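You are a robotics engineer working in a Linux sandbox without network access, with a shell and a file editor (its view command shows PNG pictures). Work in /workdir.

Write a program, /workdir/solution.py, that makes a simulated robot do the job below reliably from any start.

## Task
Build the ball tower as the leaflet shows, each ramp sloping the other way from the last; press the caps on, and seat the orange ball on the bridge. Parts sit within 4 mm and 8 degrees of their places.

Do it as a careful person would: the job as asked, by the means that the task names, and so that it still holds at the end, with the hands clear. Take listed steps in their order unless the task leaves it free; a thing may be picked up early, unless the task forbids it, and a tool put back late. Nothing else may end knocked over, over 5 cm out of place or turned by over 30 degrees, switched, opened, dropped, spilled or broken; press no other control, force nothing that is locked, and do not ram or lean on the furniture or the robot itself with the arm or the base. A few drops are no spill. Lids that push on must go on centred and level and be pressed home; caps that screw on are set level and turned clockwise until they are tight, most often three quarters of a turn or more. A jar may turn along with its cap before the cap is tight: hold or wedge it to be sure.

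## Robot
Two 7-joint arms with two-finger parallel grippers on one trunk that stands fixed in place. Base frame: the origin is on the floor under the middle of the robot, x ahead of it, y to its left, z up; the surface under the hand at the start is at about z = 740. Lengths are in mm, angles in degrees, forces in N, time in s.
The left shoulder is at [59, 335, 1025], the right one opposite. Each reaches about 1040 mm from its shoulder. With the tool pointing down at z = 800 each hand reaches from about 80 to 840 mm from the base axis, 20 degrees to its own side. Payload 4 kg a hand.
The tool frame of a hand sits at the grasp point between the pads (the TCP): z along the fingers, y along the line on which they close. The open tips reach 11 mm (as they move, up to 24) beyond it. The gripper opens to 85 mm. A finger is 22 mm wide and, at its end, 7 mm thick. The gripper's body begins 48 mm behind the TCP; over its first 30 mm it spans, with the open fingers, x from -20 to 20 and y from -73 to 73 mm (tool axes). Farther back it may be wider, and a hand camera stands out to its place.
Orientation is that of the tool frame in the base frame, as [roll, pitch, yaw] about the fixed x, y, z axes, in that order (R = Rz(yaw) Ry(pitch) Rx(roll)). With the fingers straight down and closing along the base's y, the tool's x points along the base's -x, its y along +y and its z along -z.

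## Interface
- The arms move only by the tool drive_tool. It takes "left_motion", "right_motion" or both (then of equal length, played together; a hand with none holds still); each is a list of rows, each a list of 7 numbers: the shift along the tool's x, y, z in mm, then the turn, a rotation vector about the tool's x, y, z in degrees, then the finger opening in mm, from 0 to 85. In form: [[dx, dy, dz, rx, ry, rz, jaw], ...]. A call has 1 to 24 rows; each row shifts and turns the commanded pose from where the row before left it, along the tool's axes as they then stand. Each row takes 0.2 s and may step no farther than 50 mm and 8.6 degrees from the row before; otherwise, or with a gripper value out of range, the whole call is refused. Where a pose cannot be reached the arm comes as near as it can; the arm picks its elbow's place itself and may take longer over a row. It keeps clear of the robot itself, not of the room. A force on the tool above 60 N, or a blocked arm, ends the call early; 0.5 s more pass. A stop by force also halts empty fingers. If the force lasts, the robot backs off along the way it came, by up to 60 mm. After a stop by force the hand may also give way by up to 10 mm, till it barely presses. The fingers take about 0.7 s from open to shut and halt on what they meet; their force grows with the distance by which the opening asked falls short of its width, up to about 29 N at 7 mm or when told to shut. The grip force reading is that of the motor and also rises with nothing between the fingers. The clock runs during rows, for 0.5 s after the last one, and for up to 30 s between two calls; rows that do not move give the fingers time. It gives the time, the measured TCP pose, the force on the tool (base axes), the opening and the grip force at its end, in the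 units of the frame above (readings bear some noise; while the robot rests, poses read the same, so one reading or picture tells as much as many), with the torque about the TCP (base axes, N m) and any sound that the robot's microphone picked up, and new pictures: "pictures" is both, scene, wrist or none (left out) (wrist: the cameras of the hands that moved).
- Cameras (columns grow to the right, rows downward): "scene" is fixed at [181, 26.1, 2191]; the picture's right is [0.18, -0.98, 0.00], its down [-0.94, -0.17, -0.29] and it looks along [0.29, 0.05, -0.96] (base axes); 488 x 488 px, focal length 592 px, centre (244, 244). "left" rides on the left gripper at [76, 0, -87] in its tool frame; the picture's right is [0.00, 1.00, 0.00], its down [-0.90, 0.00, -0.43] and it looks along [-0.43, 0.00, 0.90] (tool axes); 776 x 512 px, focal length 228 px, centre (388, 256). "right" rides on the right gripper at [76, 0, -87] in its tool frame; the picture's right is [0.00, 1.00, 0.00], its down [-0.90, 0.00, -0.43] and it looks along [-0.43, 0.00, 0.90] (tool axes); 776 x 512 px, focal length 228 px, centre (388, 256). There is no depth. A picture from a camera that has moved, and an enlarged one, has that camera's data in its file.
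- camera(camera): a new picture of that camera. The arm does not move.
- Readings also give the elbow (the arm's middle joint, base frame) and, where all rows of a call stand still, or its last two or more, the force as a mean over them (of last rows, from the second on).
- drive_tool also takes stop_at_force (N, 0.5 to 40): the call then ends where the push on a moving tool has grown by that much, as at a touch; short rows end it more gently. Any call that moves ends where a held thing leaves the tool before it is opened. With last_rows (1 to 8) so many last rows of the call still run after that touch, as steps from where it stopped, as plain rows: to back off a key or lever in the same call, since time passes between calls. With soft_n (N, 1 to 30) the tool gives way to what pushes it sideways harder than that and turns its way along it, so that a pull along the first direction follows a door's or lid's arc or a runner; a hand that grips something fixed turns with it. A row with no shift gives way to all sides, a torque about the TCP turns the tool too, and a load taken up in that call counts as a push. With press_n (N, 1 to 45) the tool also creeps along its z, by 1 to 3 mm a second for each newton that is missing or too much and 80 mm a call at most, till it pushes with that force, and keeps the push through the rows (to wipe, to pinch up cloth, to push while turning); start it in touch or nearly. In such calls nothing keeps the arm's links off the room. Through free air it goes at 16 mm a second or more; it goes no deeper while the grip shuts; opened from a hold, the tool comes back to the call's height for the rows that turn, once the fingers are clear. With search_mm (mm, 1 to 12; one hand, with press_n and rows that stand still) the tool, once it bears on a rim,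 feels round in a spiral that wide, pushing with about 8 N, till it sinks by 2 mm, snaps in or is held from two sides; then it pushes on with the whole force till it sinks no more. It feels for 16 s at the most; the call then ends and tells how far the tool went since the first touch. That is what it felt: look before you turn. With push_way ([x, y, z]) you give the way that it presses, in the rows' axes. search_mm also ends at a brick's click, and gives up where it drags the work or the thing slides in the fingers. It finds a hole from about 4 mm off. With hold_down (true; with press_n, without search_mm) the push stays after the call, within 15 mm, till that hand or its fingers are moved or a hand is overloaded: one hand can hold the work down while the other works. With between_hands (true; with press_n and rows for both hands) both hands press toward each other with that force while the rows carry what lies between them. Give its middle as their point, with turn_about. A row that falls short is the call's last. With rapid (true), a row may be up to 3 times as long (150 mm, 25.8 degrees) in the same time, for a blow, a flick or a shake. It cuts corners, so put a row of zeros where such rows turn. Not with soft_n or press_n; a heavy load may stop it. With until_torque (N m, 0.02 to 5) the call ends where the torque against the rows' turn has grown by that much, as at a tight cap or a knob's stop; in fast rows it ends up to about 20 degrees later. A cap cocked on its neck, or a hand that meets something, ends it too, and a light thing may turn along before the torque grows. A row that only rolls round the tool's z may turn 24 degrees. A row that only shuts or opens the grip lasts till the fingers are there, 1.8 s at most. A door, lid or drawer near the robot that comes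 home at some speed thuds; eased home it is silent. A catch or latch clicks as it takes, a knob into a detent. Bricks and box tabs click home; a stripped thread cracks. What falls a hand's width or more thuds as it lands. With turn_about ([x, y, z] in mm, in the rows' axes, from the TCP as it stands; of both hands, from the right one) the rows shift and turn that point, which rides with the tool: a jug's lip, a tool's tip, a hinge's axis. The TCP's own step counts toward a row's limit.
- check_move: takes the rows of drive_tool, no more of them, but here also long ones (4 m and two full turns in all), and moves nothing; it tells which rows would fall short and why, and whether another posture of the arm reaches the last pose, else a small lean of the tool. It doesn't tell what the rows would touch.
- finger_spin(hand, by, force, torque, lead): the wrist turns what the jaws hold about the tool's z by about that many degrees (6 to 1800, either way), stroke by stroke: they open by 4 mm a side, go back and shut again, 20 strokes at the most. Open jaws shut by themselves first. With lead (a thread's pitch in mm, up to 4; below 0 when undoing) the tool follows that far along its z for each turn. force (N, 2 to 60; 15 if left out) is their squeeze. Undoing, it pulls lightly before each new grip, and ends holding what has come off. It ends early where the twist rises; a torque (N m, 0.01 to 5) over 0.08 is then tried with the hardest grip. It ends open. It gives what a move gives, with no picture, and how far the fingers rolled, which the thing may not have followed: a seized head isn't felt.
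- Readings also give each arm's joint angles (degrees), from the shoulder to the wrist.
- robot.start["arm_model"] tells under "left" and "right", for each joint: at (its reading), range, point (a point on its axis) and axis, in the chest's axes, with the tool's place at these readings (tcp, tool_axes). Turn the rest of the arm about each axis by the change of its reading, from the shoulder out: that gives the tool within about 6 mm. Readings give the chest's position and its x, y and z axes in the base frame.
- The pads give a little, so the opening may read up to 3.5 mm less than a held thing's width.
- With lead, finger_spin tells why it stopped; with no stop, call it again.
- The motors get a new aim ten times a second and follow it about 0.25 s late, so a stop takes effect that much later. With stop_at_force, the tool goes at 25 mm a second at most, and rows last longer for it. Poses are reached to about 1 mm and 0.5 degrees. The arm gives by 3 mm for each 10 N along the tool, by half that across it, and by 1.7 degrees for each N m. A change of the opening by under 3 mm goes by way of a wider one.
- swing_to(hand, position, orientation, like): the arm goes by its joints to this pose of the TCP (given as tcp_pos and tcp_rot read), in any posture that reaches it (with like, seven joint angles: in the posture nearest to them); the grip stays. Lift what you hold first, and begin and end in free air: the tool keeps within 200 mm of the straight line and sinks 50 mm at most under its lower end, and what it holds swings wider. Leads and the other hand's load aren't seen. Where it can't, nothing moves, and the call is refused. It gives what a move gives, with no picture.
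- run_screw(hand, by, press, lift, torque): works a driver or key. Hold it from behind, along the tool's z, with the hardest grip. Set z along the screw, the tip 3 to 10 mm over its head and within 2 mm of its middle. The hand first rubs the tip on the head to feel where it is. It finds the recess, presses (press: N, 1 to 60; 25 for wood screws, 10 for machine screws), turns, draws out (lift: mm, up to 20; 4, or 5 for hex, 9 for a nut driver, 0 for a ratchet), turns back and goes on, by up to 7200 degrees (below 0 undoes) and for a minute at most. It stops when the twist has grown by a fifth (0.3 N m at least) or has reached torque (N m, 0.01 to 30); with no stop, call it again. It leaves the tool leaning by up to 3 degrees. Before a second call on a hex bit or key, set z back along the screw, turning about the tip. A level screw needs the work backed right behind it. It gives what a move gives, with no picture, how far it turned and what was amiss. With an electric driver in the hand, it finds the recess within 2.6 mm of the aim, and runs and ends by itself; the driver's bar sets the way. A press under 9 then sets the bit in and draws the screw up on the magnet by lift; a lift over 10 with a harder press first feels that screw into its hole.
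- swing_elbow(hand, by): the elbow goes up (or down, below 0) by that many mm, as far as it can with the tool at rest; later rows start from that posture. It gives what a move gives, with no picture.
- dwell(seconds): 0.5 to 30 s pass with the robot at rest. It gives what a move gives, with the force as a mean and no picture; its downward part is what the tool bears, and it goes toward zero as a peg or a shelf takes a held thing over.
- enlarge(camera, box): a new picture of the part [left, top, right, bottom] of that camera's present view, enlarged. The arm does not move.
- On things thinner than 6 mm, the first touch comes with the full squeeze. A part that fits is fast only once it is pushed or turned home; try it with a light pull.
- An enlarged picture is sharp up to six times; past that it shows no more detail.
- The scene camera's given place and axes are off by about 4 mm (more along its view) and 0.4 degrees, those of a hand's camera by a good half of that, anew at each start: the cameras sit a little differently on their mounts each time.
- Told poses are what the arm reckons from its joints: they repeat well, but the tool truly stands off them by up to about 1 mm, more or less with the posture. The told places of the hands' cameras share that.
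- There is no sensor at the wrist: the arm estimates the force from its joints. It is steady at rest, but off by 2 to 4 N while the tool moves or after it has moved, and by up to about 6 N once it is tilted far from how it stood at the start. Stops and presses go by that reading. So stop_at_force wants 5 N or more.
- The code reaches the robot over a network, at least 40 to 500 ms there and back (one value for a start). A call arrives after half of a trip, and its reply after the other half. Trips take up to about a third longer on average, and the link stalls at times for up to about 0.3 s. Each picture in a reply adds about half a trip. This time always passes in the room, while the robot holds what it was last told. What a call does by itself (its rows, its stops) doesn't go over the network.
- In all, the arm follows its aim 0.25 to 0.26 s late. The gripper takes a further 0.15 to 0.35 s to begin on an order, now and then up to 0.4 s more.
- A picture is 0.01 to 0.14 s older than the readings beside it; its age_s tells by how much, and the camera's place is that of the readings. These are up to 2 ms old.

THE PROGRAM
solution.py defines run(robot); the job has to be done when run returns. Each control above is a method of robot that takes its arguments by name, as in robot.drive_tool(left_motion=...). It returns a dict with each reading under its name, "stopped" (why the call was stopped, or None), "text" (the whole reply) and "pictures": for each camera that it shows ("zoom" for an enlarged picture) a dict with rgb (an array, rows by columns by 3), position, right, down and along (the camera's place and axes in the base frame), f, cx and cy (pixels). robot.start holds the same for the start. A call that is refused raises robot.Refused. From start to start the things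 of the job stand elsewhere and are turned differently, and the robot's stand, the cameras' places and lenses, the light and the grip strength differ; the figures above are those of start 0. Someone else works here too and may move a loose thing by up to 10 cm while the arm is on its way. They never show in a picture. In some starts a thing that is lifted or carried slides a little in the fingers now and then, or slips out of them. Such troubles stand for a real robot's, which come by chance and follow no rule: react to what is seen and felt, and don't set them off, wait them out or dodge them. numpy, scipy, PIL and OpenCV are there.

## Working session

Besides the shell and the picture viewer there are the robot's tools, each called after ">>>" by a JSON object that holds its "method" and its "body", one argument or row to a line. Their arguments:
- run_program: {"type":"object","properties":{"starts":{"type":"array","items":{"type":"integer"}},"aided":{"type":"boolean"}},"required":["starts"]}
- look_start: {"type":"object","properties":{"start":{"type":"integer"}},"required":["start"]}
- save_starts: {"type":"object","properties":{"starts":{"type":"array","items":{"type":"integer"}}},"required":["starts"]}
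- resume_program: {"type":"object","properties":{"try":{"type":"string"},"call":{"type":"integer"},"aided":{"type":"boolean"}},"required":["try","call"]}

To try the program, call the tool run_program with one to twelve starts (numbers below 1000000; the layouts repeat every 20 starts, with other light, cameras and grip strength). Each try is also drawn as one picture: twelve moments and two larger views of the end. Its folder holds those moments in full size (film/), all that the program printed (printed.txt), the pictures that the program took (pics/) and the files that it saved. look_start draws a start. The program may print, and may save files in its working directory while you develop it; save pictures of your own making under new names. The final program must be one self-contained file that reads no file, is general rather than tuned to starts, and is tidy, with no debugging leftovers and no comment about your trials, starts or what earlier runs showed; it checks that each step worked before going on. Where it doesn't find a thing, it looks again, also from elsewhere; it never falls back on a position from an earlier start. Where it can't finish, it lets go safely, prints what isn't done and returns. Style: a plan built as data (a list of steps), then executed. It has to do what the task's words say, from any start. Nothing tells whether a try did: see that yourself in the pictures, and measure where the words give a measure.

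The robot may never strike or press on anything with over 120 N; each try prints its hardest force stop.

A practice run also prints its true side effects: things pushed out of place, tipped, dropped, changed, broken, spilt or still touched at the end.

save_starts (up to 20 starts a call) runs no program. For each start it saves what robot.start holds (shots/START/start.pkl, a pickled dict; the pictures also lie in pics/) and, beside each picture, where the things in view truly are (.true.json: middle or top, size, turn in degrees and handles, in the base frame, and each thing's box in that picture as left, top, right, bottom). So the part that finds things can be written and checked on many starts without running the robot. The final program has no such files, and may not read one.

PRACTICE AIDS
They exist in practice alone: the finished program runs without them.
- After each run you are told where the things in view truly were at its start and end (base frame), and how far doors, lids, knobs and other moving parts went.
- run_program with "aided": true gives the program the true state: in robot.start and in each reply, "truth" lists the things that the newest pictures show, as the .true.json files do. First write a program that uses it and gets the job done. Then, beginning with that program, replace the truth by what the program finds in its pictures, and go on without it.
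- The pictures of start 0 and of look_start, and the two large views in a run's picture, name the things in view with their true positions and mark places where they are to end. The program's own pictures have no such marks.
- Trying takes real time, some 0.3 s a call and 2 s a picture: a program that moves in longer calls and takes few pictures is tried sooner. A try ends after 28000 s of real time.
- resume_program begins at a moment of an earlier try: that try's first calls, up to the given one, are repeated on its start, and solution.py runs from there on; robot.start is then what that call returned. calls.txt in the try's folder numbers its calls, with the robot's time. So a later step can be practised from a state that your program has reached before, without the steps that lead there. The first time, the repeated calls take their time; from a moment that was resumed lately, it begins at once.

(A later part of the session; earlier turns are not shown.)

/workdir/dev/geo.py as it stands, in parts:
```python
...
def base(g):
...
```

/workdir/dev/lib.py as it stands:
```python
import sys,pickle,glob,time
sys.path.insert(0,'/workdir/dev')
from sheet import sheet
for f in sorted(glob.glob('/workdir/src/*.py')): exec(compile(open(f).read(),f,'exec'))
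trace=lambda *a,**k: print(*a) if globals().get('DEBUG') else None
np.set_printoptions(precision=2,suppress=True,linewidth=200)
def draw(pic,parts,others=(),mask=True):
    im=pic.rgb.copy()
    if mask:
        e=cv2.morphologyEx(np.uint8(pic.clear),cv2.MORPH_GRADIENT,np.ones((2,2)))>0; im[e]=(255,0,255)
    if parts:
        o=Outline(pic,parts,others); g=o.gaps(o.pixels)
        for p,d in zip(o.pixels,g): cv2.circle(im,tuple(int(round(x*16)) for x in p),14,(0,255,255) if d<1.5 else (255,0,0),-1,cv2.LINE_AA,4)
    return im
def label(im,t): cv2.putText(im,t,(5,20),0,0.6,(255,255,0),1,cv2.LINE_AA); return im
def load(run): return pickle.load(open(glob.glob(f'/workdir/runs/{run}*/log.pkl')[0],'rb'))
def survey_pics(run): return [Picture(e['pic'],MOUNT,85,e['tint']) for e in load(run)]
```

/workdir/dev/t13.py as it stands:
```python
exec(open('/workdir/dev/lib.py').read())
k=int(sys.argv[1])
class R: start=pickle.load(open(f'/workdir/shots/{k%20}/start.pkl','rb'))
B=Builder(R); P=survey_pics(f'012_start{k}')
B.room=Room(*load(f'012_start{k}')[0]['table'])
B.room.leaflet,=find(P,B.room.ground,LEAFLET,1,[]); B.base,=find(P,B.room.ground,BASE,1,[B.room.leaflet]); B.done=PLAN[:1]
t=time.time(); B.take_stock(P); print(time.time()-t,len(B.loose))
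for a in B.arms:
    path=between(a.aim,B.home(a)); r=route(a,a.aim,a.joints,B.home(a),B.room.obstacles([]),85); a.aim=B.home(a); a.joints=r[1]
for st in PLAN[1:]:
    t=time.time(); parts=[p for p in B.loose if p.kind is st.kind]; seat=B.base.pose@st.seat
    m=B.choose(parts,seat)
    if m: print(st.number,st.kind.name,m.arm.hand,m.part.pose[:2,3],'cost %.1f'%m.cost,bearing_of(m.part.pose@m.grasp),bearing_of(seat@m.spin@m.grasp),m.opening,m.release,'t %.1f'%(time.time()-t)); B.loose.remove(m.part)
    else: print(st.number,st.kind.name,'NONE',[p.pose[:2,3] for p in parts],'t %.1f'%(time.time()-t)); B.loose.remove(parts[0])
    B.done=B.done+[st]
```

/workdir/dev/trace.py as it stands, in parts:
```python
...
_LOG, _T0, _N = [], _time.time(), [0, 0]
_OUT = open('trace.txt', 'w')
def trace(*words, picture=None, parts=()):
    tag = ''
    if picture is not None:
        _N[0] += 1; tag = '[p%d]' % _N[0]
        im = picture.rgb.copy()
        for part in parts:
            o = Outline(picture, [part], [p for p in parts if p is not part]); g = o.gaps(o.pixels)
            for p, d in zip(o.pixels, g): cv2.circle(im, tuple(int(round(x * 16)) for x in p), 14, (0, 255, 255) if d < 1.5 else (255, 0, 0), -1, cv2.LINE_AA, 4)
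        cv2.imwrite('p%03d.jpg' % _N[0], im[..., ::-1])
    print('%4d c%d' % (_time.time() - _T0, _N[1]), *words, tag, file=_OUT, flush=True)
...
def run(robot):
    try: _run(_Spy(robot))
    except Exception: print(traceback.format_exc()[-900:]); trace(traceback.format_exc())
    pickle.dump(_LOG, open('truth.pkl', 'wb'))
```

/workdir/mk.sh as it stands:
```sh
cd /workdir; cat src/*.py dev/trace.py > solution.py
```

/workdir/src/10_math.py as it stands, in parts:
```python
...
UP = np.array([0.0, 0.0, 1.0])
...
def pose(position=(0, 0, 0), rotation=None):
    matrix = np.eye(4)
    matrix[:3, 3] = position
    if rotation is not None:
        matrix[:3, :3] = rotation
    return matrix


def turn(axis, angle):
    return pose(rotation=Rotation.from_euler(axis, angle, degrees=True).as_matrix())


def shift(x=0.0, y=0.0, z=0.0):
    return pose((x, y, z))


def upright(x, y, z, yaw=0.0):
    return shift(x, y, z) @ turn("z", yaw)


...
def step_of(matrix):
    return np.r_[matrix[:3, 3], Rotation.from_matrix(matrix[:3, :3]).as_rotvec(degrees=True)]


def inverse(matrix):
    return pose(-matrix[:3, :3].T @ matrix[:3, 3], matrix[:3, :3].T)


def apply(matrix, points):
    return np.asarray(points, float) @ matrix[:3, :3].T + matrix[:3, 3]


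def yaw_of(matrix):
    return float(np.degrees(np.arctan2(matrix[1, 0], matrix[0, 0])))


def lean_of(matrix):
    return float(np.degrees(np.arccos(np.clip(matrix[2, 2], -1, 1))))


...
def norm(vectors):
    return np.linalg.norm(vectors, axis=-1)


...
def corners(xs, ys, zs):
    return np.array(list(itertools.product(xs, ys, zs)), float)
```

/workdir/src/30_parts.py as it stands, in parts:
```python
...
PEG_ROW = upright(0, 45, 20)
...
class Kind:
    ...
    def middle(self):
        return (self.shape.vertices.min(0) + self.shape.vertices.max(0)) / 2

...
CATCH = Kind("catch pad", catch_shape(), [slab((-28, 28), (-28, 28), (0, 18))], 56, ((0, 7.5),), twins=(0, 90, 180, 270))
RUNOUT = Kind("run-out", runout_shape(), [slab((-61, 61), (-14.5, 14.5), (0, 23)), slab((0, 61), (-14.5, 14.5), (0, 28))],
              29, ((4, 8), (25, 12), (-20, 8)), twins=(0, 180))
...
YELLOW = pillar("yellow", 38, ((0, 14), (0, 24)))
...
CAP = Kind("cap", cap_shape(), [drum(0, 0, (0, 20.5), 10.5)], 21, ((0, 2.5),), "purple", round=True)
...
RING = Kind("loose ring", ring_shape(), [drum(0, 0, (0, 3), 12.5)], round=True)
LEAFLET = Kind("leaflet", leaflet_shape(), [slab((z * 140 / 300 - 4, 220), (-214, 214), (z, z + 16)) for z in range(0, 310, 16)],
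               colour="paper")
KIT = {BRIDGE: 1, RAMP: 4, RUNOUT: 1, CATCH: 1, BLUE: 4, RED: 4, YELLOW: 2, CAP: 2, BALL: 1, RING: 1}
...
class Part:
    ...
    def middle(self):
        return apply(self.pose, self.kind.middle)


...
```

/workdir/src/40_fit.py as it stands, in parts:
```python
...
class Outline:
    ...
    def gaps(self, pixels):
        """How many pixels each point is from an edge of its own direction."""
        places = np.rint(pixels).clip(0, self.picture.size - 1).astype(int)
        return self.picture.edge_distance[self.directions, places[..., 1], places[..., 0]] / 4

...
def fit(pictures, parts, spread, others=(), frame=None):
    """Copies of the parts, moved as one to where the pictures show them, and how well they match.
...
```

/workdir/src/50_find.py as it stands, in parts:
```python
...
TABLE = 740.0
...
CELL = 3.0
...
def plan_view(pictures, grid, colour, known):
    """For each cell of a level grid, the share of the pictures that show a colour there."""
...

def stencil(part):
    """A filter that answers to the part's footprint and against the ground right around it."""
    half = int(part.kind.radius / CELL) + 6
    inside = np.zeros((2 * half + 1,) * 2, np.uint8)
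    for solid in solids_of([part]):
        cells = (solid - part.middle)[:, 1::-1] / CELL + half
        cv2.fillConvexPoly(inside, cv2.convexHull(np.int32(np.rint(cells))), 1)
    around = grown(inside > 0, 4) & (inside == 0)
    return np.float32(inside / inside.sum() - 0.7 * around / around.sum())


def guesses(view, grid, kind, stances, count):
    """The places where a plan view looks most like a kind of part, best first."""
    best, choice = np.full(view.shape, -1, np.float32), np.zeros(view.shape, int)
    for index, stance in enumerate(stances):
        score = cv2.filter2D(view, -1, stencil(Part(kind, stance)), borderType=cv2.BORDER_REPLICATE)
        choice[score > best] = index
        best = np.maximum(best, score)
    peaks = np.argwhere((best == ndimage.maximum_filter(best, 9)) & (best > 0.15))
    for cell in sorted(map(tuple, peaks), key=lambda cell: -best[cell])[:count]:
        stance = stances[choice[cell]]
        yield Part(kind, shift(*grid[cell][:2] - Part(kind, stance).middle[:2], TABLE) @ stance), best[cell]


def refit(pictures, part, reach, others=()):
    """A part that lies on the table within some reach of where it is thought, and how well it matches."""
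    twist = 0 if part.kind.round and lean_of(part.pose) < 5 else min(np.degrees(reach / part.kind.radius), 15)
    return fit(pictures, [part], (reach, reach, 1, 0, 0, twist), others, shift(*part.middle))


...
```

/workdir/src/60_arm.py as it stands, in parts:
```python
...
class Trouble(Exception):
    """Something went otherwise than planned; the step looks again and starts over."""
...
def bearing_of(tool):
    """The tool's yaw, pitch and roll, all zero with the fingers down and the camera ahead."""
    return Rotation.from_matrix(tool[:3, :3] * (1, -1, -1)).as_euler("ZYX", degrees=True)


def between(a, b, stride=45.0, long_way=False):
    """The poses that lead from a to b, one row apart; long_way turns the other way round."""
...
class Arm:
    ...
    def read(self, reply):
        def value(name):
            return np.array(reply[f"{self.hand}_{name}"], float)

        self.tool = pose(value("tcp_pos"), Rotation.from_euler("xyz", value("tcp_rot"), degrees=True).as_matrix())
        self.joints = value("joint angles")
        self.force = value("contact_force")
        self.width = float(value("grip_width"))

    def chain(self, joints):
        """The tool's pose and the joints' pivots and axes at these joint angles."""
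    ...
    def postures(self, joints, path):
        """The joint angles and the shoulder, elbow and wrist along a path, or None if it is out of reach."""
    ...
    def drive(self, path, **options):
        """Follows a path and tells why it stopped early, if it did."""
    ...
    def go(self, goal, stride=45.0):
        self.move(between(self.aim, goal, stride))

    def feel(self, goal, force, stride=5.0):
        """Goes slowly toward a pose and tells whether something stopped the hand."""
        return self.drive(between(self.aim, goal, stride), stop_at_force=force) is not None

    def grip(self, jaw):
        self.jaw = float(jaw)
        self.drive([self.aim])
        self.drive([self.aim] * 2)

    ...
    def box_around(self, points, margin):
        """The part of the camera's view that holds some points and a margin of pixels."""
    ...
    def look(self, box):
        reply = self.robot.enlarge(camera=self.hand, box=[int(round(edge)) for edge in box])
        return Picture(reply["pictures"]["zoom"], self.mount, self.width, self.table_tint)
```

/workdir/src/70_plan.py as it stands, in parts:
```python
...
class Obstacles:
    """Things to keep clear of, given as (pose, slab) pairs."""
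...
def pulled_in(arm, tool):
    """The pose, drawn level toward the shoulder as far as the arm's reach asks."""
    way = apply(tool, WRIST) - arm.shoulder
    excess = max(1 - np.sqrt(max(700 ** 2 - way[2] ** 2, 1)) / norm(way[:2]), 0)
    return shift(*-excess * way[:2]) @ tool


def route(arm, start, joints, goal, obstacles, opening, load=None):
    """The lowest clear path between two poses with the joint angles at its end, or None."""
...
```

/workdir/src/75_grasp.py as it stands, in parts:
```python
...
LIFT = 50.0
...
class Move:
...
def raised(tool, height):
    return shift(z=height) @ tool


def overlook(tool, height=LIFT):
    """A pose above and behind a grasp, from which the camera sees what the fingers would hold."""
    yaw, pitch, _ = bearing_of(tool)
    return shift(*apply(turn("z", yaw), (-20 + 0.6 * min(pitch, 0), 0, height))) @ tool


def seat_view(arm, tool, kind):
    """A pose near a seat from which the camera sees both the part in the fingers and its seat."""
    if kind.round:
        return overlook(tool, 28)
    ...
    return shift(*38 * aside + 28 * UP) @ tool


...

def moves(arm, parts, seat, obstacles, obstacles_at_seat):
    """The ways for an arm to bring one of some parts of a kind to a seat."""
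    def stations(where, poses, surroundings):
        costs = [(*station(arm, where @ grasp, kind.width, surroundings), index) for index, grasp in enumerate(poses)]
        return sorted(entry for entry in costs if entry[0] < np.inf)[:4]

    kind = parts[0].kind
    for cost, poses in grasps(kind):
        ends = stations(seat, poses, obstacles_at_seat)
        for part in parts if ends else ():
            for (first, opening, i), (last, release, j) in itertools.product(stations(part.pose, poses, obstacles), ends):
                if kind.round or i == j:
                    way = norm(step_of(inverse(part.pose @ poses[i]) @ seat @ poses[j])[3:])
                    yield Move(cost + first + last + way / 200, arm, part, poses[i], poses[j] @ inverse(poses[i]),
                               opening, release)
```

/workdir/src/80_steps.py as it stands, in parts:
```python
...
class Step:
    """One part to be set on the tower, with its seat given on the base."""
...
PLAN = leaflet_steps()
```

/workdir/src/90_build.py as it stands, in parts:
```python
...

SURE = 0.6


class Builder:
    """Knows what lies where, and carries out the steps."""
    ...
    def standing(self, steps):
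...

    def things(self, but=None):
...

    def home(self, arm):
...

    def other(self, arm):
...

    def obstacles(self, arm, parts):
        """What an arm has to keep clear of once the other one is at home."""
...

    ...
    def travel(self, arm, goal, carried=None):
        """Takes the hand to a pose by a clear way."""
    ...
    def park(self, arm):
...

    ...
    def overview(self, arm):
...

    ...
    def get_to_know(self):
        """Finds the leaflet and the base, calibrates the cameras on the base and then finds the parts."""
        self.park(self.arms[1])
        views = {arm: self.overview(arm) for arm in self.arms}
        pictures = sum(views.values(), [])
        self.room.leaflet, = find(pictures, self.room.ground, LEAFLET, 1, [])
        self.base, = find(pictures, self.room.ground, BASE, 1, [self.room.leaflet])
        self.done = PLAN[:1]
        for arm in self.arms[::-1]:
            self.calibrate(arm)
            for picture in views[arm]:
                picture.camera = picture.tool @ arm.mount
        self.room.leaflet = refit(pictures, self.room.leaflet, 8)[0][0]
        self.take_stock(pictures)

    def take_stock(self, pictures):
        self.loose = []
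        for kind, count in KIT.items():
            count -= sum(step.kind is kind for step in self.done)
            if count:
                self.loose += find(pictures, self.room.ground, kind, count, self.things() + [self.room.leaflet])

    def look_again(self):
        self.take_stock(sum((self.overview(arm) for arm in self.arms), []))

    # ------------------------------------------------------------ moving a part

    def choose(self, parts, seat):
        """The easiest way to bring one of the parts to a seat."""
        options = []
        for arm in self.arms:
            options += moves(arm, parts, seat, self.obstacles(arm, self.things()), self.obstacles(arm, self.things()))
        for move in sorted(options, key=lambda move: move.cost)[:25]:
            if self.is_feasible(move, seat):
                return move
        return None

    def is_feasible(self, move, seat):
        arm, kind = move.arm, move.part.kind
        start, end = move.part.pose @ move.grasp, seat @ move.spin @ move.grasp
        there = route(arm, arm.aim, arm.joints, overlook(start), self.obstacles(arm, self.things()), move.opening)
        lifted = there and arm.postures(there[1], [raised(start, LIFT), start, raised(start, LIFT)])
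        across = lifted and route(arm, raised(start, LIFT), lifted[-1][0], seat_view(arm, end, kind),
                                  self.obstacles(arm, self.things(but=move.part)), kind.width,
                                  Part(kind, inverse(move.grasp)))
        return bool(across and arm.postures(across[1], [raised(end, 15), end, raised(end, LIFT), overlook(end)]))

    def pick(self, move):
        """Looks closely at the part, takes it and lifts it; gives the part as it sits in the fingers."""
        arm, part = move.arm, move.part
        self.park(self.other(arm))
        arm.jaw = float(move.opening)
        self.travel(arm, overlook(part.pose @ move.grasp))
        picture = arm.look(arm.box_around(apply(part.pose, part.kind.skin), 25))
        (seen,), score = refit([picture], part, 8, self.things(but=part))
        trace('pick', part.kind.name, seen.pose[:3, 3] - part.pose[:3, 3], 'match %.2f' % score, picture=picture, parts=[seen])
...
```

View /workdir/v/a.png

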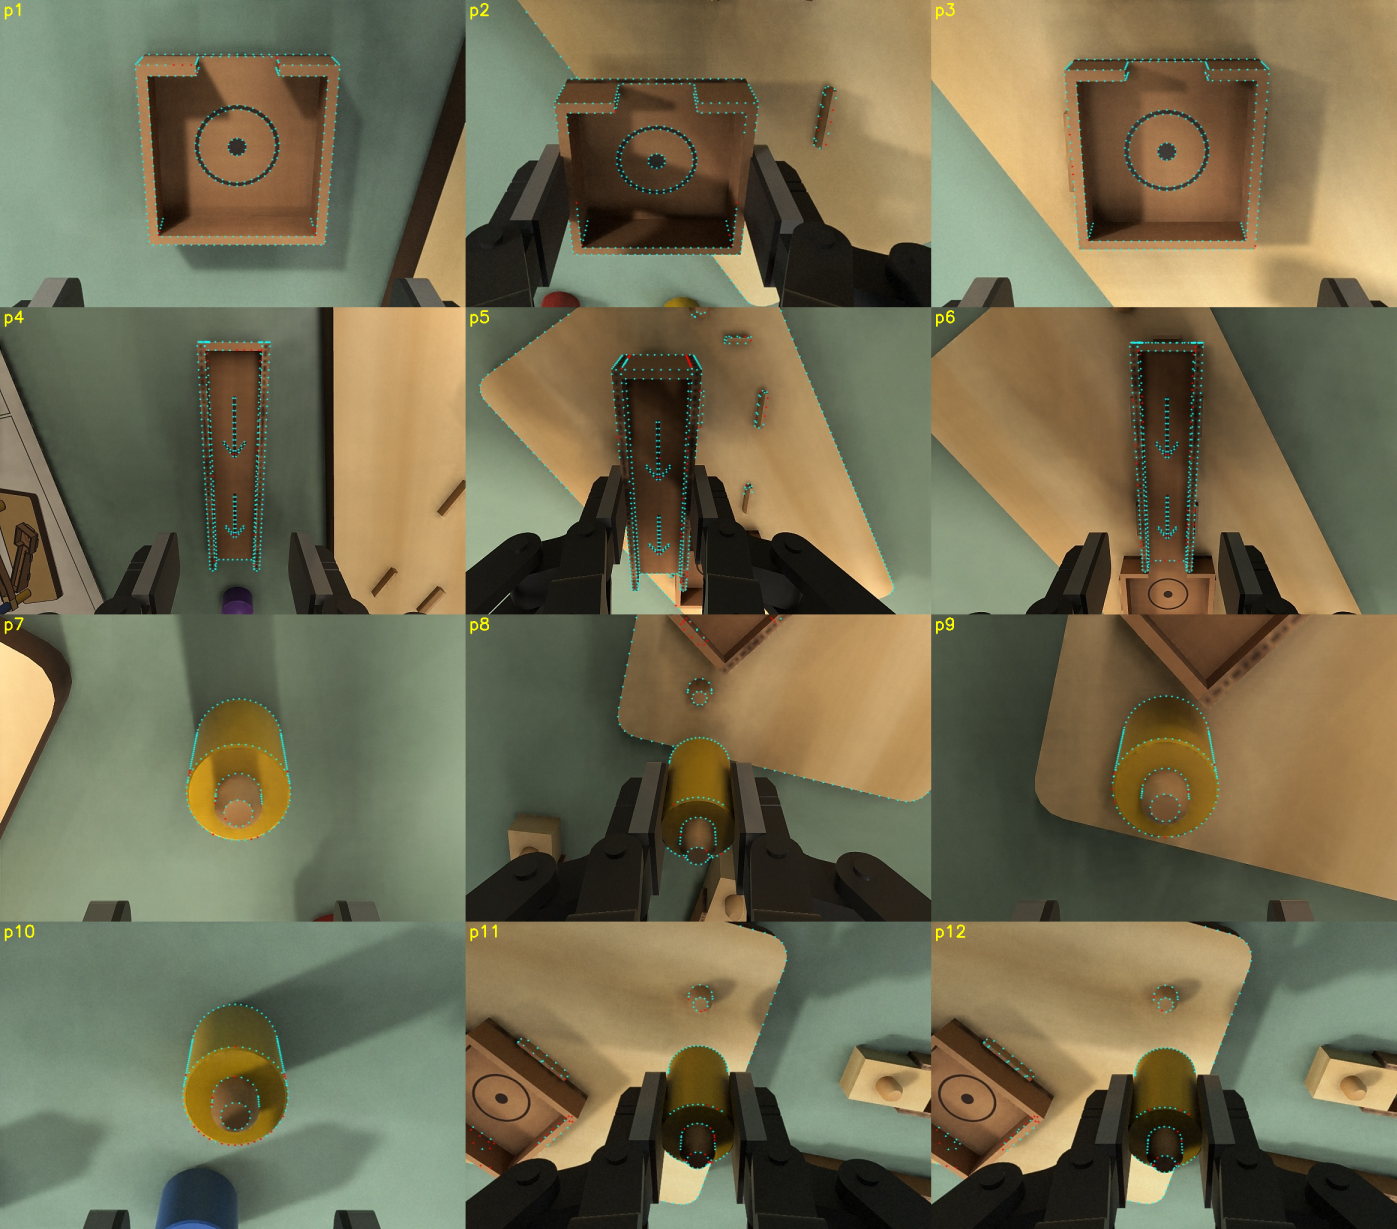

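View /workdir/runs/013_start140/film.png

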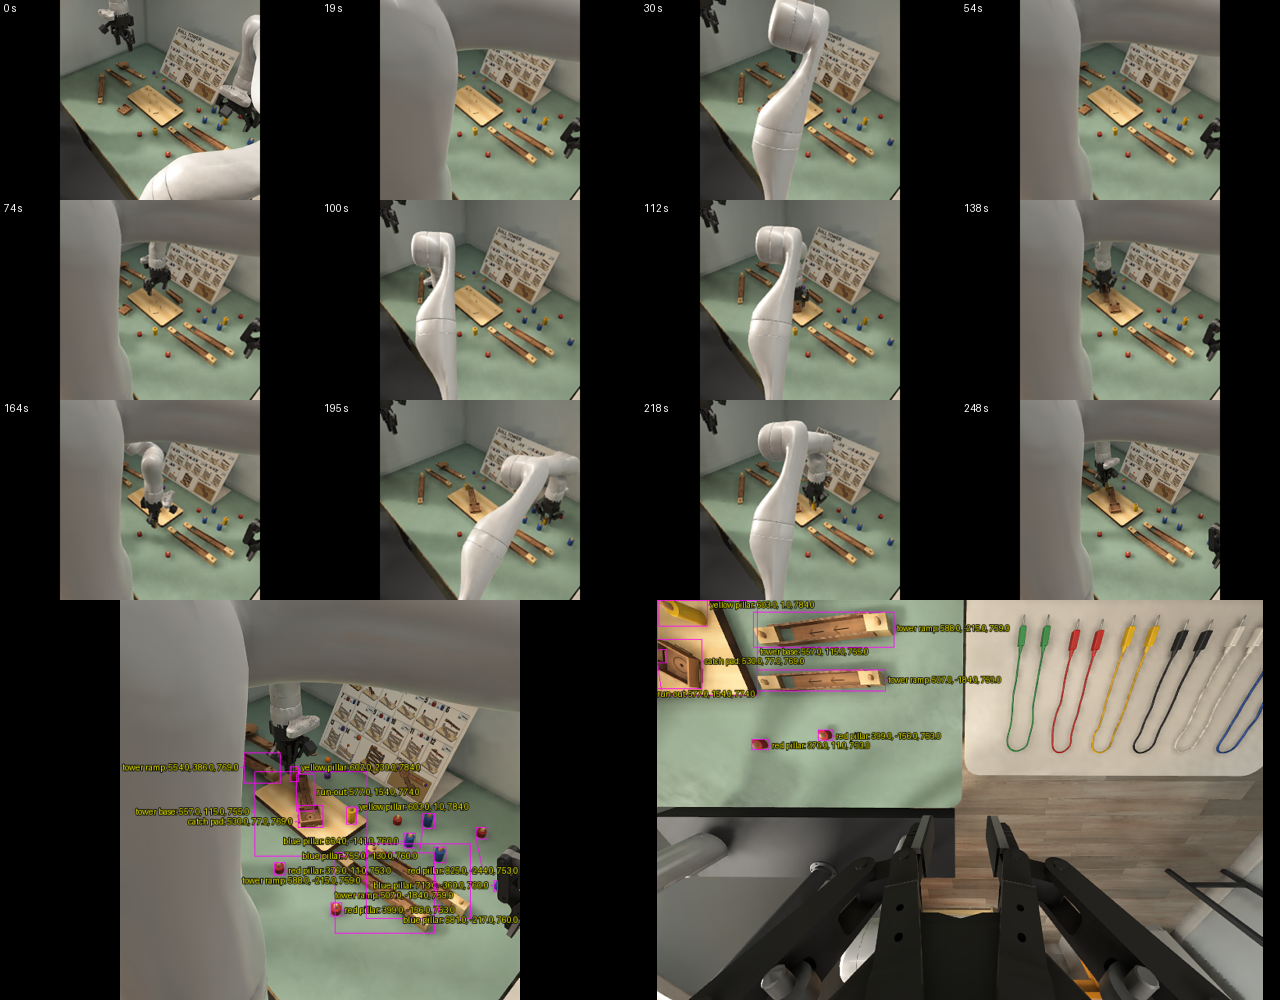

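```bash
cd /workdir; python3 - <<'E'
s=open('src/50_find.py').read()
i=s.index('def refit(')
s=s[:i]+'''def is_flat(part):
    """Whether a part stands upright on the bare table."""
    return lean_of(part.pose) < 0.5 and abs(part.pose[2, 3] - TABLE) < 3


def refit(pictures, part, reach, others=()):
    """The part where the pictures show it, within some reach of where it is thought, and how well it matches."""
    twist = min(np.degrees(reach / part.kind.radius), 15)
    if is_flat(part):
        spread = (reach, reach, 1, 0, 0, 0 if part.kind.round else twist)
    else:
        spread = (reach, reach, reach, min(1.5 * reach, 15), twist, 0 if part.kind.round else twist)
    (found,), score = fit(pictures, [part], spread, others, pose(part.middle, part.pose[:3, :3]))
    return found, score


def overlap(a, b):
    """Whether two parts would share the same room."""
    def depth(one, other):
        points = np.vstack([apply(other.pose, other.kind.skin), other.middle])
        return -Obstacles([(one.pose, box) for box in one.kind.bulk]).gaps(np.c_[points, np.zeros(len(points))]).min()

    return max(depth(a, b), depth(b, a)) > 4


def resting(kind, rotation, place, level=TABLE):
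    """A part that is turned so, with its middle over a place and its lowest point on a level."""
    part = Part(kind, rotation)
    return Part(kind, shift(*place[:2] - part.middle[:2], level - apply(rotation, kind.shape.vertices)[:, 2].min()) @ rotation)


def surest(found, count, known):
    """The best of some (score, part) pairs that leave room for each other and for the known parts."""
    chosen = []
    for _, part in sorted(found, key=lambda entry: -entry[0]):
        if len(chosen) < count and not any(overlap(part, other) for other in chosen + known):
            chosen.append(part)
    return chosen


def find(pictures, ground, kind, count, known, least=0.45):
    """Up to so many parts of a kind that stand upright on the table among the known ones, surest first."""
    grid = ground + UP * (0 if kind is LEAFLET else kind.middle[2])
    found = []
    for place, yaw, likeness in guesses(plan_view(pictures, grid, kind.colour, known), grid, kind, count + 3):
        if sum(rank > 0.9 + 0.5 * likeness for rank, _ in found) >= count:
            break
        part, score = max((refit(pictures, resting(kind, turn("z", yaw + twin), place), 7, known) for twin in kind.twins),
                          key=lambda result: result[1])
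        trace('  find',kind.name,part.pose[:2,3],round(yaw_of(part.pose)),'like %.2f match %.2f'%(likeness,score))
        if score > least:
            found.append((score + 0.5 * likeness, part))
    return surest(found, count, known)


def find_fallen(pictures, ground, kind, count, known):
    """Like find, for parts that may lie any way round, on the table or on other things."""
    grid = ground + UP * 15
    found = []
    for place, yaw, likeness in guesses(plan_view(pictures, grid, kind.colour, known), grid, kind, count + 1):
        if kind.round:
            turns = [turn("z", way) @ turn("y", lean) for lean in (55, 90, 135) for way in range(0, 360, 30)]
            turns += [pose(), turn("y", 180)]
        else:
            slope = np.degrees(10 / kind.radius)
            turns = [turn("z", yaw + twin) @ turn("y", pitch) @ turn("x", roll)
                     for twin in kind.twins for pitch in (-slope, 1, slope) for roll in (0, 90, -90, 180)]
        fits = sorted((refit(pictures, resting(kind, rotation, place), 12, known) for rotation in turns),
                      key=lambda result: -result[1])
        part, score = max((refit(pictures, part, 5, known) for part, _ in fits[:4]), key=lambda result: result[1])
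        trace('  fallen',kind.name,part.middle,round(yaw_of(part.pose)),round(lean_of(part.pose)),'like %.2f match %.2f'%(likeness,score))
        if score > 0.5:
            found.append((score + 0.5 * likeness, part))
    return surest(found, count, known)


'''
s=s.replace('''def guesses(view, grid, kind, stances, count):
    """The places where a plan view looks most like a kind of part, best first."""
    best, choice = np.full(view.shape, -1, np.float32), np.zeros(view.shape, int)
    for index, stance in enumerate(stances):
        score = cv2.filter2D(view, -1, stencil(Part(kind, stance)), borderType=cv2.BORDER_REPLICATE)
        choice[score > best] = index
        best = np.maximum(best, score)
    peaks = np.argwhere((best == ndimage.maximum_filter(best, 9)) & (best > 0.15))
    for cell in sorted(map(tuple, peaks), key=lambda cell: -best[cell])[:count]:
        stance = stances[choice[cell]]
        yield Part(kind, shift(*grid[cell][:2] - Part(kind, stance).middle[:2], TABLE) @ stance), best[cell]
''','''def guesses(view, grid, kind, count):
    """The places and turns at which a plan view looks most like a kind of part, best first."""
    best, yaws = np.full(view.shape, -1, np.float32), np.zeros(view.shape)
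    for yaw in [0] if kind.round else range(0, 360, 3):
        score = cv2.filter2D(view, -1, stencil(kind, yaw), borderType=cv2.BORDER_REPLICATE)
        yaws[score > best] = yaw
        best = np.maximum(best, score)
    peaks = np.argwhere((best == ndimage.maximum_filter(best, 9)) & (best > 0.15))
    return [(grid[cell], yaws[cell], best[cell]) for cell in sorted(map(tuple, peaks), key=lambda cell: -best[cell])[:count]]
''')
s=s.replace('''def stencil(part):
    """A filter that answers to the part's footprint and against the ground right around it."""
    half = int(part.kind.radius / CELL) + 6
''','''@cache
def stencil(kind, yaw):
    """A filter that answers to a part's footprint and against the ground right around it."""
    part, half = Part(kind, turn("z", yaw)), int(kind.radius / CELL) + 6
''')
open('src/50_find.py','w').write(s)

s=open('src/90_build.py').read()
s=s.replace("refit(pictures, self.room.leaflet, 8)[0][0]","refit(pictures, self.room.leaflet, 8)[0]")
i=s.index('    def take_stock')
s=s[:i]+'''    def take_stock(self, pictures):
        self.loose = []
        for finder in (lambda *args: find(*args, least=0.68), find_fallen):
            for kind, count in KIT.items():
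                count -= sum(part.kind is kind for part in self.things())
                if count and (kind is not RING or finder is not find_fallen):
                    self.loose += finder(pictures, self.room.ground, kind, count, self.things() + [self.room.leaflet])
        trace('stock', len(self.loose), len(self.done))

    def look_again(self):
        pictures = sum((self.overview(arm) for arm in self.arms), [])
        trace('dump', dump=(pictures, self))
        self.take_stock(pictures)
        for picture in pictures:
            trace('view', picture=picture, parts=self.things())

    # ------------------------------------------------------------ choosing a move

    def choose(self, parts, seat):
        """The easiest way to bring one of the parts to a seat."""
        options = []
        for arm in self.arms:
            options += moves(arm, parts, seat, self.obstacles(arm, self.things()), self.obstacles(arm, self.things()))
        for move in sorted(options, key=lambda move: move.cost)[:25]:
            if self.is_feasible(move, seat):
                return move
        return None

    def is_feasible(self, move, seat):
        arm, kind = move.arm, move.part.kind
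        start, end = move.part.pose @ move.grasp, seat @ move.spin @ move.grasp
        there = route(arm, arm.aim, arm.joints, overlook(start), self.obstacles(arm, self.things()), move.opening)
        lifted = there and arm.postures(there[1], [raised(start, LIFT), start, raised(start, LIFT)])
        across = lifted and route(arm, raised(start, LIFT), lifted[-1][0], seat_view(arm, end, kind),
                                  self.obstacles(arm, self.things(but=move.part)), kind.width,
                                  Part(kind, inverse(move.grasp)))
        return bool(across and arm.postures(across[1], [raised(end, 15), end, raised(end, LIFT), overlook(end)]))

    def stays_handy(self, part):
        """Whether a part can be taken from where it lies even for the last step that needs its kind."""
        last = [step for step in PLAN if step.kind is part.kind][-1]
        tower = self.standing(PLAN[:PLAN.index(last)]) + [part]
        return any(move.cost < 9 for arm in self.arms for move in moves(
            arm, [part], self.base.pose @ last.seat, self.obstacles(arm, tower), self.obstacles(arm, tower)))

    def free_spots(self, kind):
        """Places on the table with room all round a part, those between the arms first."""
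        crowd, tower = self.room.obstacles(self.things()), self.room.obstacles(self.standing(PLAN[3:]))
        places = corners(np.arange(310, 660, 35), np.arange(self.room.right + 100, self.room.left - 100, 35), [TABLE])
        for place in sorted(places, key=lambda place: norm(place[:2] - (400, self.room.middle / 2))):
            for yaw in (0,) if kind.round else (90, 0, 45, -45):
                points = apply(upright(*place, yaw), kind.skin)
                balls = np.c_[points, np.full(len(points), 15)]
                if (points[:, 0].min() > 240 and crowd.gaps(balls)[1:].min() > 20
                        and tower.gaps(balls + (0, 0, 0, 60))[1:].min() > 20):
                    yield upright(*place, yaw)

    # ------------------------------------------------------------ moving a part

    def pick(self, move):
        """Looks closely at the part, takes it and lifts it; gives the part as it sits in the fingers."""
        arm, part = move.arm, move.part
        self.park(self.other(arm))
        arm.jaw = float(move.opening)
        self.travel(arm, overlook(part.pose @ move.grasp))
        picture = arm.look(arm.box_around(apply(part.pose, part.kind.skin), 25))
        seen, score = refit([picture], part, 8, self.things(but=part))
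        trace('pick', part.kind.name, seen.pose[:3, 3] - part.pose[:3, 3], 'match %.2f' % score, picture=picture, parts=[seen])
        if score < self.sure:
            raise Trouble(f"the {part.kind.name} is not where it was")
        part.pose = seen.pose
        tool = part.pose @ move.grasp
        arm.go(raised(tool, LIFT))
        if arm.feel(tool, 8):
            raise Trouble(f"the fingers met something on the way down to the {part.kind.name}")
        arm.grip(0)
        trace('width', arm.width)
        if not -4.5 < arm.width - part.kind.width < 2:
            raise Trouble(f"the fingers missed the {part.kind.name}")
        self.loose.remove(part)
        held = Part(part.kind, inverse(arm.tool) @ part.pose)
        arm.go(raised(tool, LIFT), 20)
        return held

    def set_down(self, move, held, step):
        """Measures the part in the fingers and its seat, and lowers it until it sits."""
        arm, kind = move.arm, held.kind
        seat = self.base.pose @ step.seat @ move.spin
        for _ in range(3):
            self.travel(arm, seat_view(arm, seat @ inverse(held.pose), kind), held)
            in_hand = Part(kind, arm.tool @ held.pose)
            around = np.vstack([apply(where, kind.skin) for where in (in_hand.pose, seat)])
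            picture = arm.look(arm.box_around(around, 30))
            grip_frame = picture.tool @ shift(z=15)
            (in_hand,), sure_of_part = fit([picture], [in_hand], (8, 0.7, 8, 0.4, 6, 0.5), (), grip_frame)
            (in_hand,), sure_of_part = fit([picture], [in_hand], (3, 0.7, 3, 0.4, 3, 0.5), (), grip_frame)
            found, seen, sure_of_seat = seat, [], 1
            if step.on:
                supports = self.standing(step.on)
                others = self.standing([done for done in self.done if done not in step.on]) + [in_hand]
                seen, sure_of_seat = fit([picture], supports, (4, 4, 1, 0, 0, 1.2), others, seat)
                found = seen[0].pose @ inverse(supports[0].pose) @ seat
            trace('held', step_of(inverse(grip_frame) @ in_hand.pose @ inverse(picture.tool @ held.pose) @ grip_frame), '%.2f' % sure_of_part,
                  'seat', step_of(inverse(seat) @ found), '%.2f' % sure_of_seat,
                  picture=picture, parts=[in_hand] + seen, dump=(picture, held, step, self) if sure_of_part < 0.75 else None)
            held.pose = inverse(picture.tool) @ in_hand.pose
            tool = found @ inverse(held.pose)
            swerved = shift(*found[:3, :3] @ step.swerve) @ tool
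            arm.go(raised(swerved, 28))
            arm.go(raised(swerved, 14), 10)
            before = step_of(inverse(raised(swerved, 14)) @ arm.tool)
            stopped = arm.drive(between(arm.aim, raised(swerved, 6), 3) + between(raised(tool, 6), raised(tool, -1.5), 3),
                                stop_at_force=14)
            height = arm.tool[2, 3] - tool[2, 3]
            trace('down', bool(stopped), 'before', before, 'after', step_of(inverse(tool) @ arm.tool), arm.force)
            if height < 2.5:
                if step.press:
                    for force in (10, step.press, 30):
                        arm.drive([arm.aim] * 6, press_n=force, push_way=list(map(float, arm.aim[:3, :3].T @ -UP)))
                        trace('press', force, step_of(inverse(tool) @ arm.tool), arm.force, arm.text)
                    arm.aim = tool
                return found
            arm.go(raised(tool, 28), 10)
        raise Trouble(f"the {kind.name} does not go onto its seat")

    def let_go(self, move, seat):
        arm = move.arm
        tool = arm.aim
        arm.grip(move.release)
        arm.move(between(tool, raised(tool, LIFT), 15) + between(raised(tool, LIFT), overlook(tool)))
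        placed = Part(move.part.kind, seat)
        picture = arm.look(arm.box_around(apply(seat, placed.kind.skin), 25))
        (seen,), score = fit([picture], [placed], (3, 3, 5, 2, 2, 2), self.things())
        trace('placed', step_of(inverse(seat) @ seen.pose), '%.2f' % score, picture=picture, parts=[seen])

    def bring(self, move, step):
        trace('STEP', step.number, step.kind.name, move.arm.hand, move.part.pose[:2, 3], 'cost %.1f' % move.cost,
              bearing_of(move.part.pose @ move.grasp), bearing_of(self.base.pose @ step.seat @ move.spin @ move.grasp), move.opening, move.release)
        held = self.pick(move)
        self.let_go(move, self.set_down(move, held, step))

    def put_aside(self, part):
        """Moves a part to a handy place on the table, and tells whether there was a way."""
        spots = (spot for spot in self.free_spots(part.kind) if self.stays_handy(Part(part.kind, spot)))
        for spot in itertools.islice(spots, 0, 24, 3):
            move = self.choose([part], spot)
            if move:
                self.bring(move, Step(0, part.kind, inverse(self.base.pose) @ spot))
                self.loose.append(Part(part.kind, spot))
                return True
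        return False

    def clear_around_tower(self):
        for part in list(self.loose):
            if part.kind not in (RING, CATCH, RUNOUT, YELLOW) and not self.stays_handy(part):
                self.put_aside(part)

    def carry_out(self, step):
        for _ in range(2):
            parts = [part for part in self.loose if part.kind is step.kind and lean_of(part.pose) < 25]
            move = parts and self.choose(parts, self.base.pose @ step.seat)
            if move:
                self.bring(move, step)
                self.done.append(step)
                return
            if not any(self.put_aside(part) for part in parts):
                break
        raise Trouble(f"no {step.kind.name} is within reach")

    def recover(self):
        for arm in self.arms:
            if norm(step_of(inverse(arm.aim) @ self.home(arm))) > 5:
                arm.grip(max(arm.jaw, arm.width + 10, 40))
                if arm.aim[2, 3] < 1050:
                    arm.go(pulled_in(arm, raised(arm.aim, 40)))
        self.look_again()

    def persist(self, action, *arguments):
        for attempt in range(3):
            self.sure = 0.75 - 0.1 * attempt
            try:
                return action(*arguments)
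            except Trouble as trouble:
                print(trouble)
                trace('TROUBLE', trouble)
                self.recover()
        raise Trouble("gave up")


def run(robot):
    builder = Builder(robot)
    builder.get_to_know()
    builder.persist(builder.clear_around_tower)
    for step in PLAN[1:]:
        builder.persist(builder.carry_out, step)
    for arm in builder.arms:
        builder.park(arm)
    print("done")
'''
s=s.replace("SURE = 0.6\n\n\n","")
open('src/90_build.py','w').write(s)
s=open('src/60_arm.py').read()
s=s.replace('''        self.width = float(value("grip_width"))
''','''        self.width = float(value("grip_width"))
        self.text = reply["text"]
''')
open('src/60_arm.py','w').write(s)
s=open('dev/trace.py').read()
s=s.replace("def trace(*words, picture=None, parts=()):\n    tag = ''\n","""def _plain(x):
    if isinstance(x, Picture): return dict(rgb=x.rgb, tool=x.tool, camera=x.camera, focal=x.focal, centre=x.centre, clear=x.clear, tint0=(x.logs[0, 0, [0, 2]] - x.logs[0, 0, 1] - x.tint[0, 0]))
    if isinstance(x, Part): return (x.kind.name, x.pose)
    if isinstance(x, Step): return PLAN.index(x) if x in PLAN else (x.kind.name, x.seat)
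    if isinstance(x, Builder): return dict(room=(x.room.far, x.room.right, x.room.left), leaflet=_plain(x.room.leaflet), base=_plain(x.base), loose=_plain(x.loose), done=_plain(x.done), arms=[(a.aim, a.joints, a.mount) for a in x.arms])
    if isinstance(x, (list, tuple)): return [_plain(y) for y in x]
    return x
def trace(*words, picture=None, parts=(), dump=None):
    tag = ''
    if dump is not None: pickle.dump(_plain(dump), open('d%03d.pkl' % _N[1], 'wb'))
""")
s=s.replace("print(traceback.format_exc()[-900:])","print(traceback.format_exc()[-150:])")
open('dev/trace.py','w').write(s)
E
sh mk.sh
sed -i 's/B.take_stock(P)/B.take_stock(P[:3]+P[3:])/' dev/t13.py
cat >> dev/t13.py <<'E'
B.done=PLAN[:1]; B.take_stock(P); t=time.time()
for p in B.loose:
    if p.kind is not RING and not B.stays_handy(p): print('blocked',p.kind.name,p.pose[:2,3],[s[:2,3] for s in itertools.islice(B.free_spots(p.kind),3)])
print(time.time()-t)
E
python3 dev/t13.py 140 | tail -4
```

```text
13 cap left [756.54 346.24] cost 2.4 [-45. -15.   0.] [-74.96 -15.    -0.  ] 37.0 37.0 t 2.4
13 cap NONE [array([697.04, 190.14])] t 6.1
14 ball left [747.26 241.9 ] cost 1.3 [-30. -15.   0.] [-29.96 -15.    -0.  ] 35.0 35.0 t 1.8
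3.861029624938965
```

```bash
cd /workdir; cat > dev/t14.py <<'E'
exec(open('/workdir/dev/t13.py').read().split('for st in PLAN')[0])
p=[p for p in B.loose if p.kind is CAP and p.pose[0,3]<720][0]
B.loose=[p]; B.done=PLAN[:-2]; seat=B.base.pose@PLAN[-2].seat
for arm in B.arms:
    ob=B.obstacles(arm,B.things())
    for m in sorted(moves(arm,[p],seat,ob,ob),key=lambda m:m.cost)[:60:6]:
        start=p.pose@m.grasp; end=seat@m.spin@m.grasp
        there=route(arm,arm.aim,arm.joints,overlook(start),ob,m.opening)
        print(arm.hand,round(m.cost,1),bearing_of(start),bearing_of(end),bool(there),B.is_feasible(m,seat))
E
python3 dev/t14.py 140
```

```text
11.276506423950195 21
left 3.8 [-90. -30.   0.] [-74.96 -30.    -0.  ] False False
left 5.1 [-105.  -30.    0.] [-89.96 -30.    -0.  ] False False
left 5.9 [75. 15. -0.] [105.04  15.     0.  ] False False
left 6.7 [75. 15. -0.] [-149.96   15.     -0.  ] False False
left 7.4 [90. 15. -0.] [-164.96   15.     -0.  ] False False
right 8.3 [ 90. -45.  -0.] [ 60.04 -45.     0.  ] False False
```

```bash
cd /workdir; python3 - <<'E'
s=open('src/90_build.py').read()
a=s.index('    def choose('); b=s.index('    def free_spots')
s=s[:a]+'''    def choose(self, parts, seat, things):
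        """The easiest way among some things to bring one of the parts to a seat, or None."""
        options = [move for arm in self.arms for move in moves(arm, parts, seat, self.obstacles(arm, things))]
        options.sort(key=lambda move: move.cost)
        return next((move for move in options[:6] + options[6:60:5] if self.is_feasible(move, seat, things)), None)

    def is_feasible(self, move, seat, things):
        arm, kind = move.arm, move.part.kind
        start, end = move.part.pose @ move.grasp, seat @ move.spin @ move.grasp
        there = route(arm, arm.aim, arm.joints, overlook(start), self.obstacles(arm, things), move.opening)
        lifted = there and arm.postures(there[1], [raised(start, LIFT), start, raised(start, LIFT)])
        across = lifted and route(arm, raised(start, LIFT), lifted[-1][0], seat_view(arm, end, kind),
                                  self.obstacles(arm, [thing for thing in things if thing is not move.part]),
                                  kind.width, Part(kind, inverse(move.grasp)))
        return bool(across and arm.postures(across[1], [raised(end, 15), end, raised(end, LIFT), overlook(end)]))

    def stays_handy(self, part):
        """Whether a part can be taken from where it lies even for the last step that needs its kind."""
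        last = [step for step in PLAN if step.kind is part.kind][-1]
        return bool(self.choose([part], self.base.pose @ last.seat, self.standing(PLAN[:PLAN.index(last)]) + [part]))

'''+s[b:]
s=s.replace("self.choose([part], spot)","self.choose([part], spot, self.things())").replace("self.choose(parts, self.base.pose @ step.seat)","self.choose(parts, self.base.pose @ step.seat, self.things())")
s=s.replace('''            if part.kind not in (RING, CATCH, RUNOUT, YELLOW) and not self.stays_handy(part):
''','''            near = np.all(np.abs(apply(inverse(self.base.pose @ PEG_ROW), part.middle)[:2]) < (330, 230))
            if near and part.kind not in (RING, CATCH, RUNOUT, YELLOW) and not self.stays_handy(part):
''')
open('src/90_build.py','w').write(s)
s=open('src/75_grasp.py').read()
s=s.replace("def moves(arm, parts, seat, obstacles, obstacles_at_seat):","def moves(arm, parts, seat, obstacles):").replace("def stations(where, poses, surroundings):","def stations(where, poses):").replace("kind.width, surroundings)","kind.width, obstacles)").replace("stations(seat, poses, obstacles_at_seat)","stations(seat, poses)").replace("stations(part.pose, poses, obstacles)","stations(part.pose, poses)")
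open('src/75_grasp.py','w').write(s)
E
sed -i 's/B.choose(parts,seat)/B.choose(parts,seat,B.things())/' dev/t13.py
(python3 dev/t13.py 140 | tail -4 > /tmp/a &  python3 dev/t13.py 147 >/tmp/b; wait; cat /tmp/a /tmp/b); sh mk.sh
```

```text
13 cap NONE [array([697.04, 190.14])] t 3.0
14 ball left [747.26 241.9 ] cost 1.3 [-30. -15.   0.] [-29.96 -15.    -0.  ] 35.0 35.0 t 1.4
blocked cap [697.04 190.14] [array([415.,  69.]), array([415., 104.]), array([380., 104.])]
21.790507793426514
13.018247127532959 21
2 catch pad right [ 624.24 -315.49] cost 1.9 [50.79  0.    0.  ] [-75.09   0.    -0.  ] 72.0 72.0 t 0.3
2 run-out right [735.37  39.89] cost 4.5 [ 85.8 -30.   -0. ] [104.91 -30.     0.  ] 45.0 45.0 t 0.5
3 yellow pillar right [ 650.46 -389.1 ] cost 0.6 [-30.  -0.   0.] [-28.09   0.     0.  ] 39.0 39.0 t 3.5
3 yellow pillar right [ 761.76 -454.85] cost 1.1 [ -0. -15.   0.] [  1.91 -15.     0.  ] 39.0 39.0 t 2.9
4 ramp left [534.12 346.47] cost 1.1 [-98.07  -0.     0.  ] [-43.09   0.     0.  ] 45.0 45.0 t 1.0
5 blue pillar right [ 622.67 -215.6 ] cost 0.1 [30.  0. -0.] [31.91  0.    0.  ] 39.0 39.0 t 4.6
5 red pillar left [ 466.3  -180.03] cost 0.7 [-45.  -0.  -0.] [-43.09   0.     0.  ] 39.0 39.0 t 3.2
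6 ramp right [ 520.3  -291.41] cost 1.6 [-88.94   0.     0.  ] [-43.09   0.     0.  ] 45.0 45.0 t 0.8
7 blue pillar right [ 605.43 -436.83] cost 0.1 [ 0.  0. -0.] [1.91 0.   0.  ] 39.0 39.0 t 3.5
7 red pillar right [681.8  -88.44] cost 1.2 [45. -0. -0.] [46.91 -0.    0.  ] 39.0 39.0 t 2.2
8 ramp right [ 389.69 -365.19] cost 3.0 [53.17  0.    0.  ] [-43.09   0.     0.  ] 45.0 45.0 t 0.6
9 blue pillar right [ 817.47 -266.14] cost 1.9 [ 15. -15.  -0.] [ 31.91 -15.     0.  ] 39.0 39.0 t 3.3
9 red pillar right [ 763.66 -349.59] cost 1.8 [-15. -15.  -0.] [-28.09 -15.     0.  ] 39.0 39.0 t 1.2
10 ramp left [393.58 340.63] cost 2.4 [-70.5  -0.   -0. ] [-43.09   0.     0.  ] 45.0 45.0 t 0.5
11 blue pillar right [676.36 -36.21] cost 4.2 [ 90. -45.  -0.] [ 76.91 -45.     0.  ] 39.0 39.0 t 3.9
11 red pillar right [ 910.07 -325.74] cost 4.0 [ -0. -30.   0.] [  1.91 -30.     0.  ] 39.0 39.0 t 1.5
12 bridge left [649.82 382.41] cost 1.2 [-95.11   0.    -0.  ] [-43.09   0.     0.  ] 45.0 45.0 t 0.4
13 cap left [731.72 393.4 ] cost 1.1 [-15.  -0.  -0.] [-43.09   0.     0.  ] 37.0 37.0 t 2.5
13 cap left [768.98 439.21] cost 1.8 [-15. -15.   0.] [-43.09 -15.     0.  ] 37.0 37.0 t 1.2
14 ball left [690.78 158.03] cost 0.8 [-30.   0.  -0.] [-28.09   0.     0.  ] 35.0 35.0 t 1.8
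24.601489067077637
```

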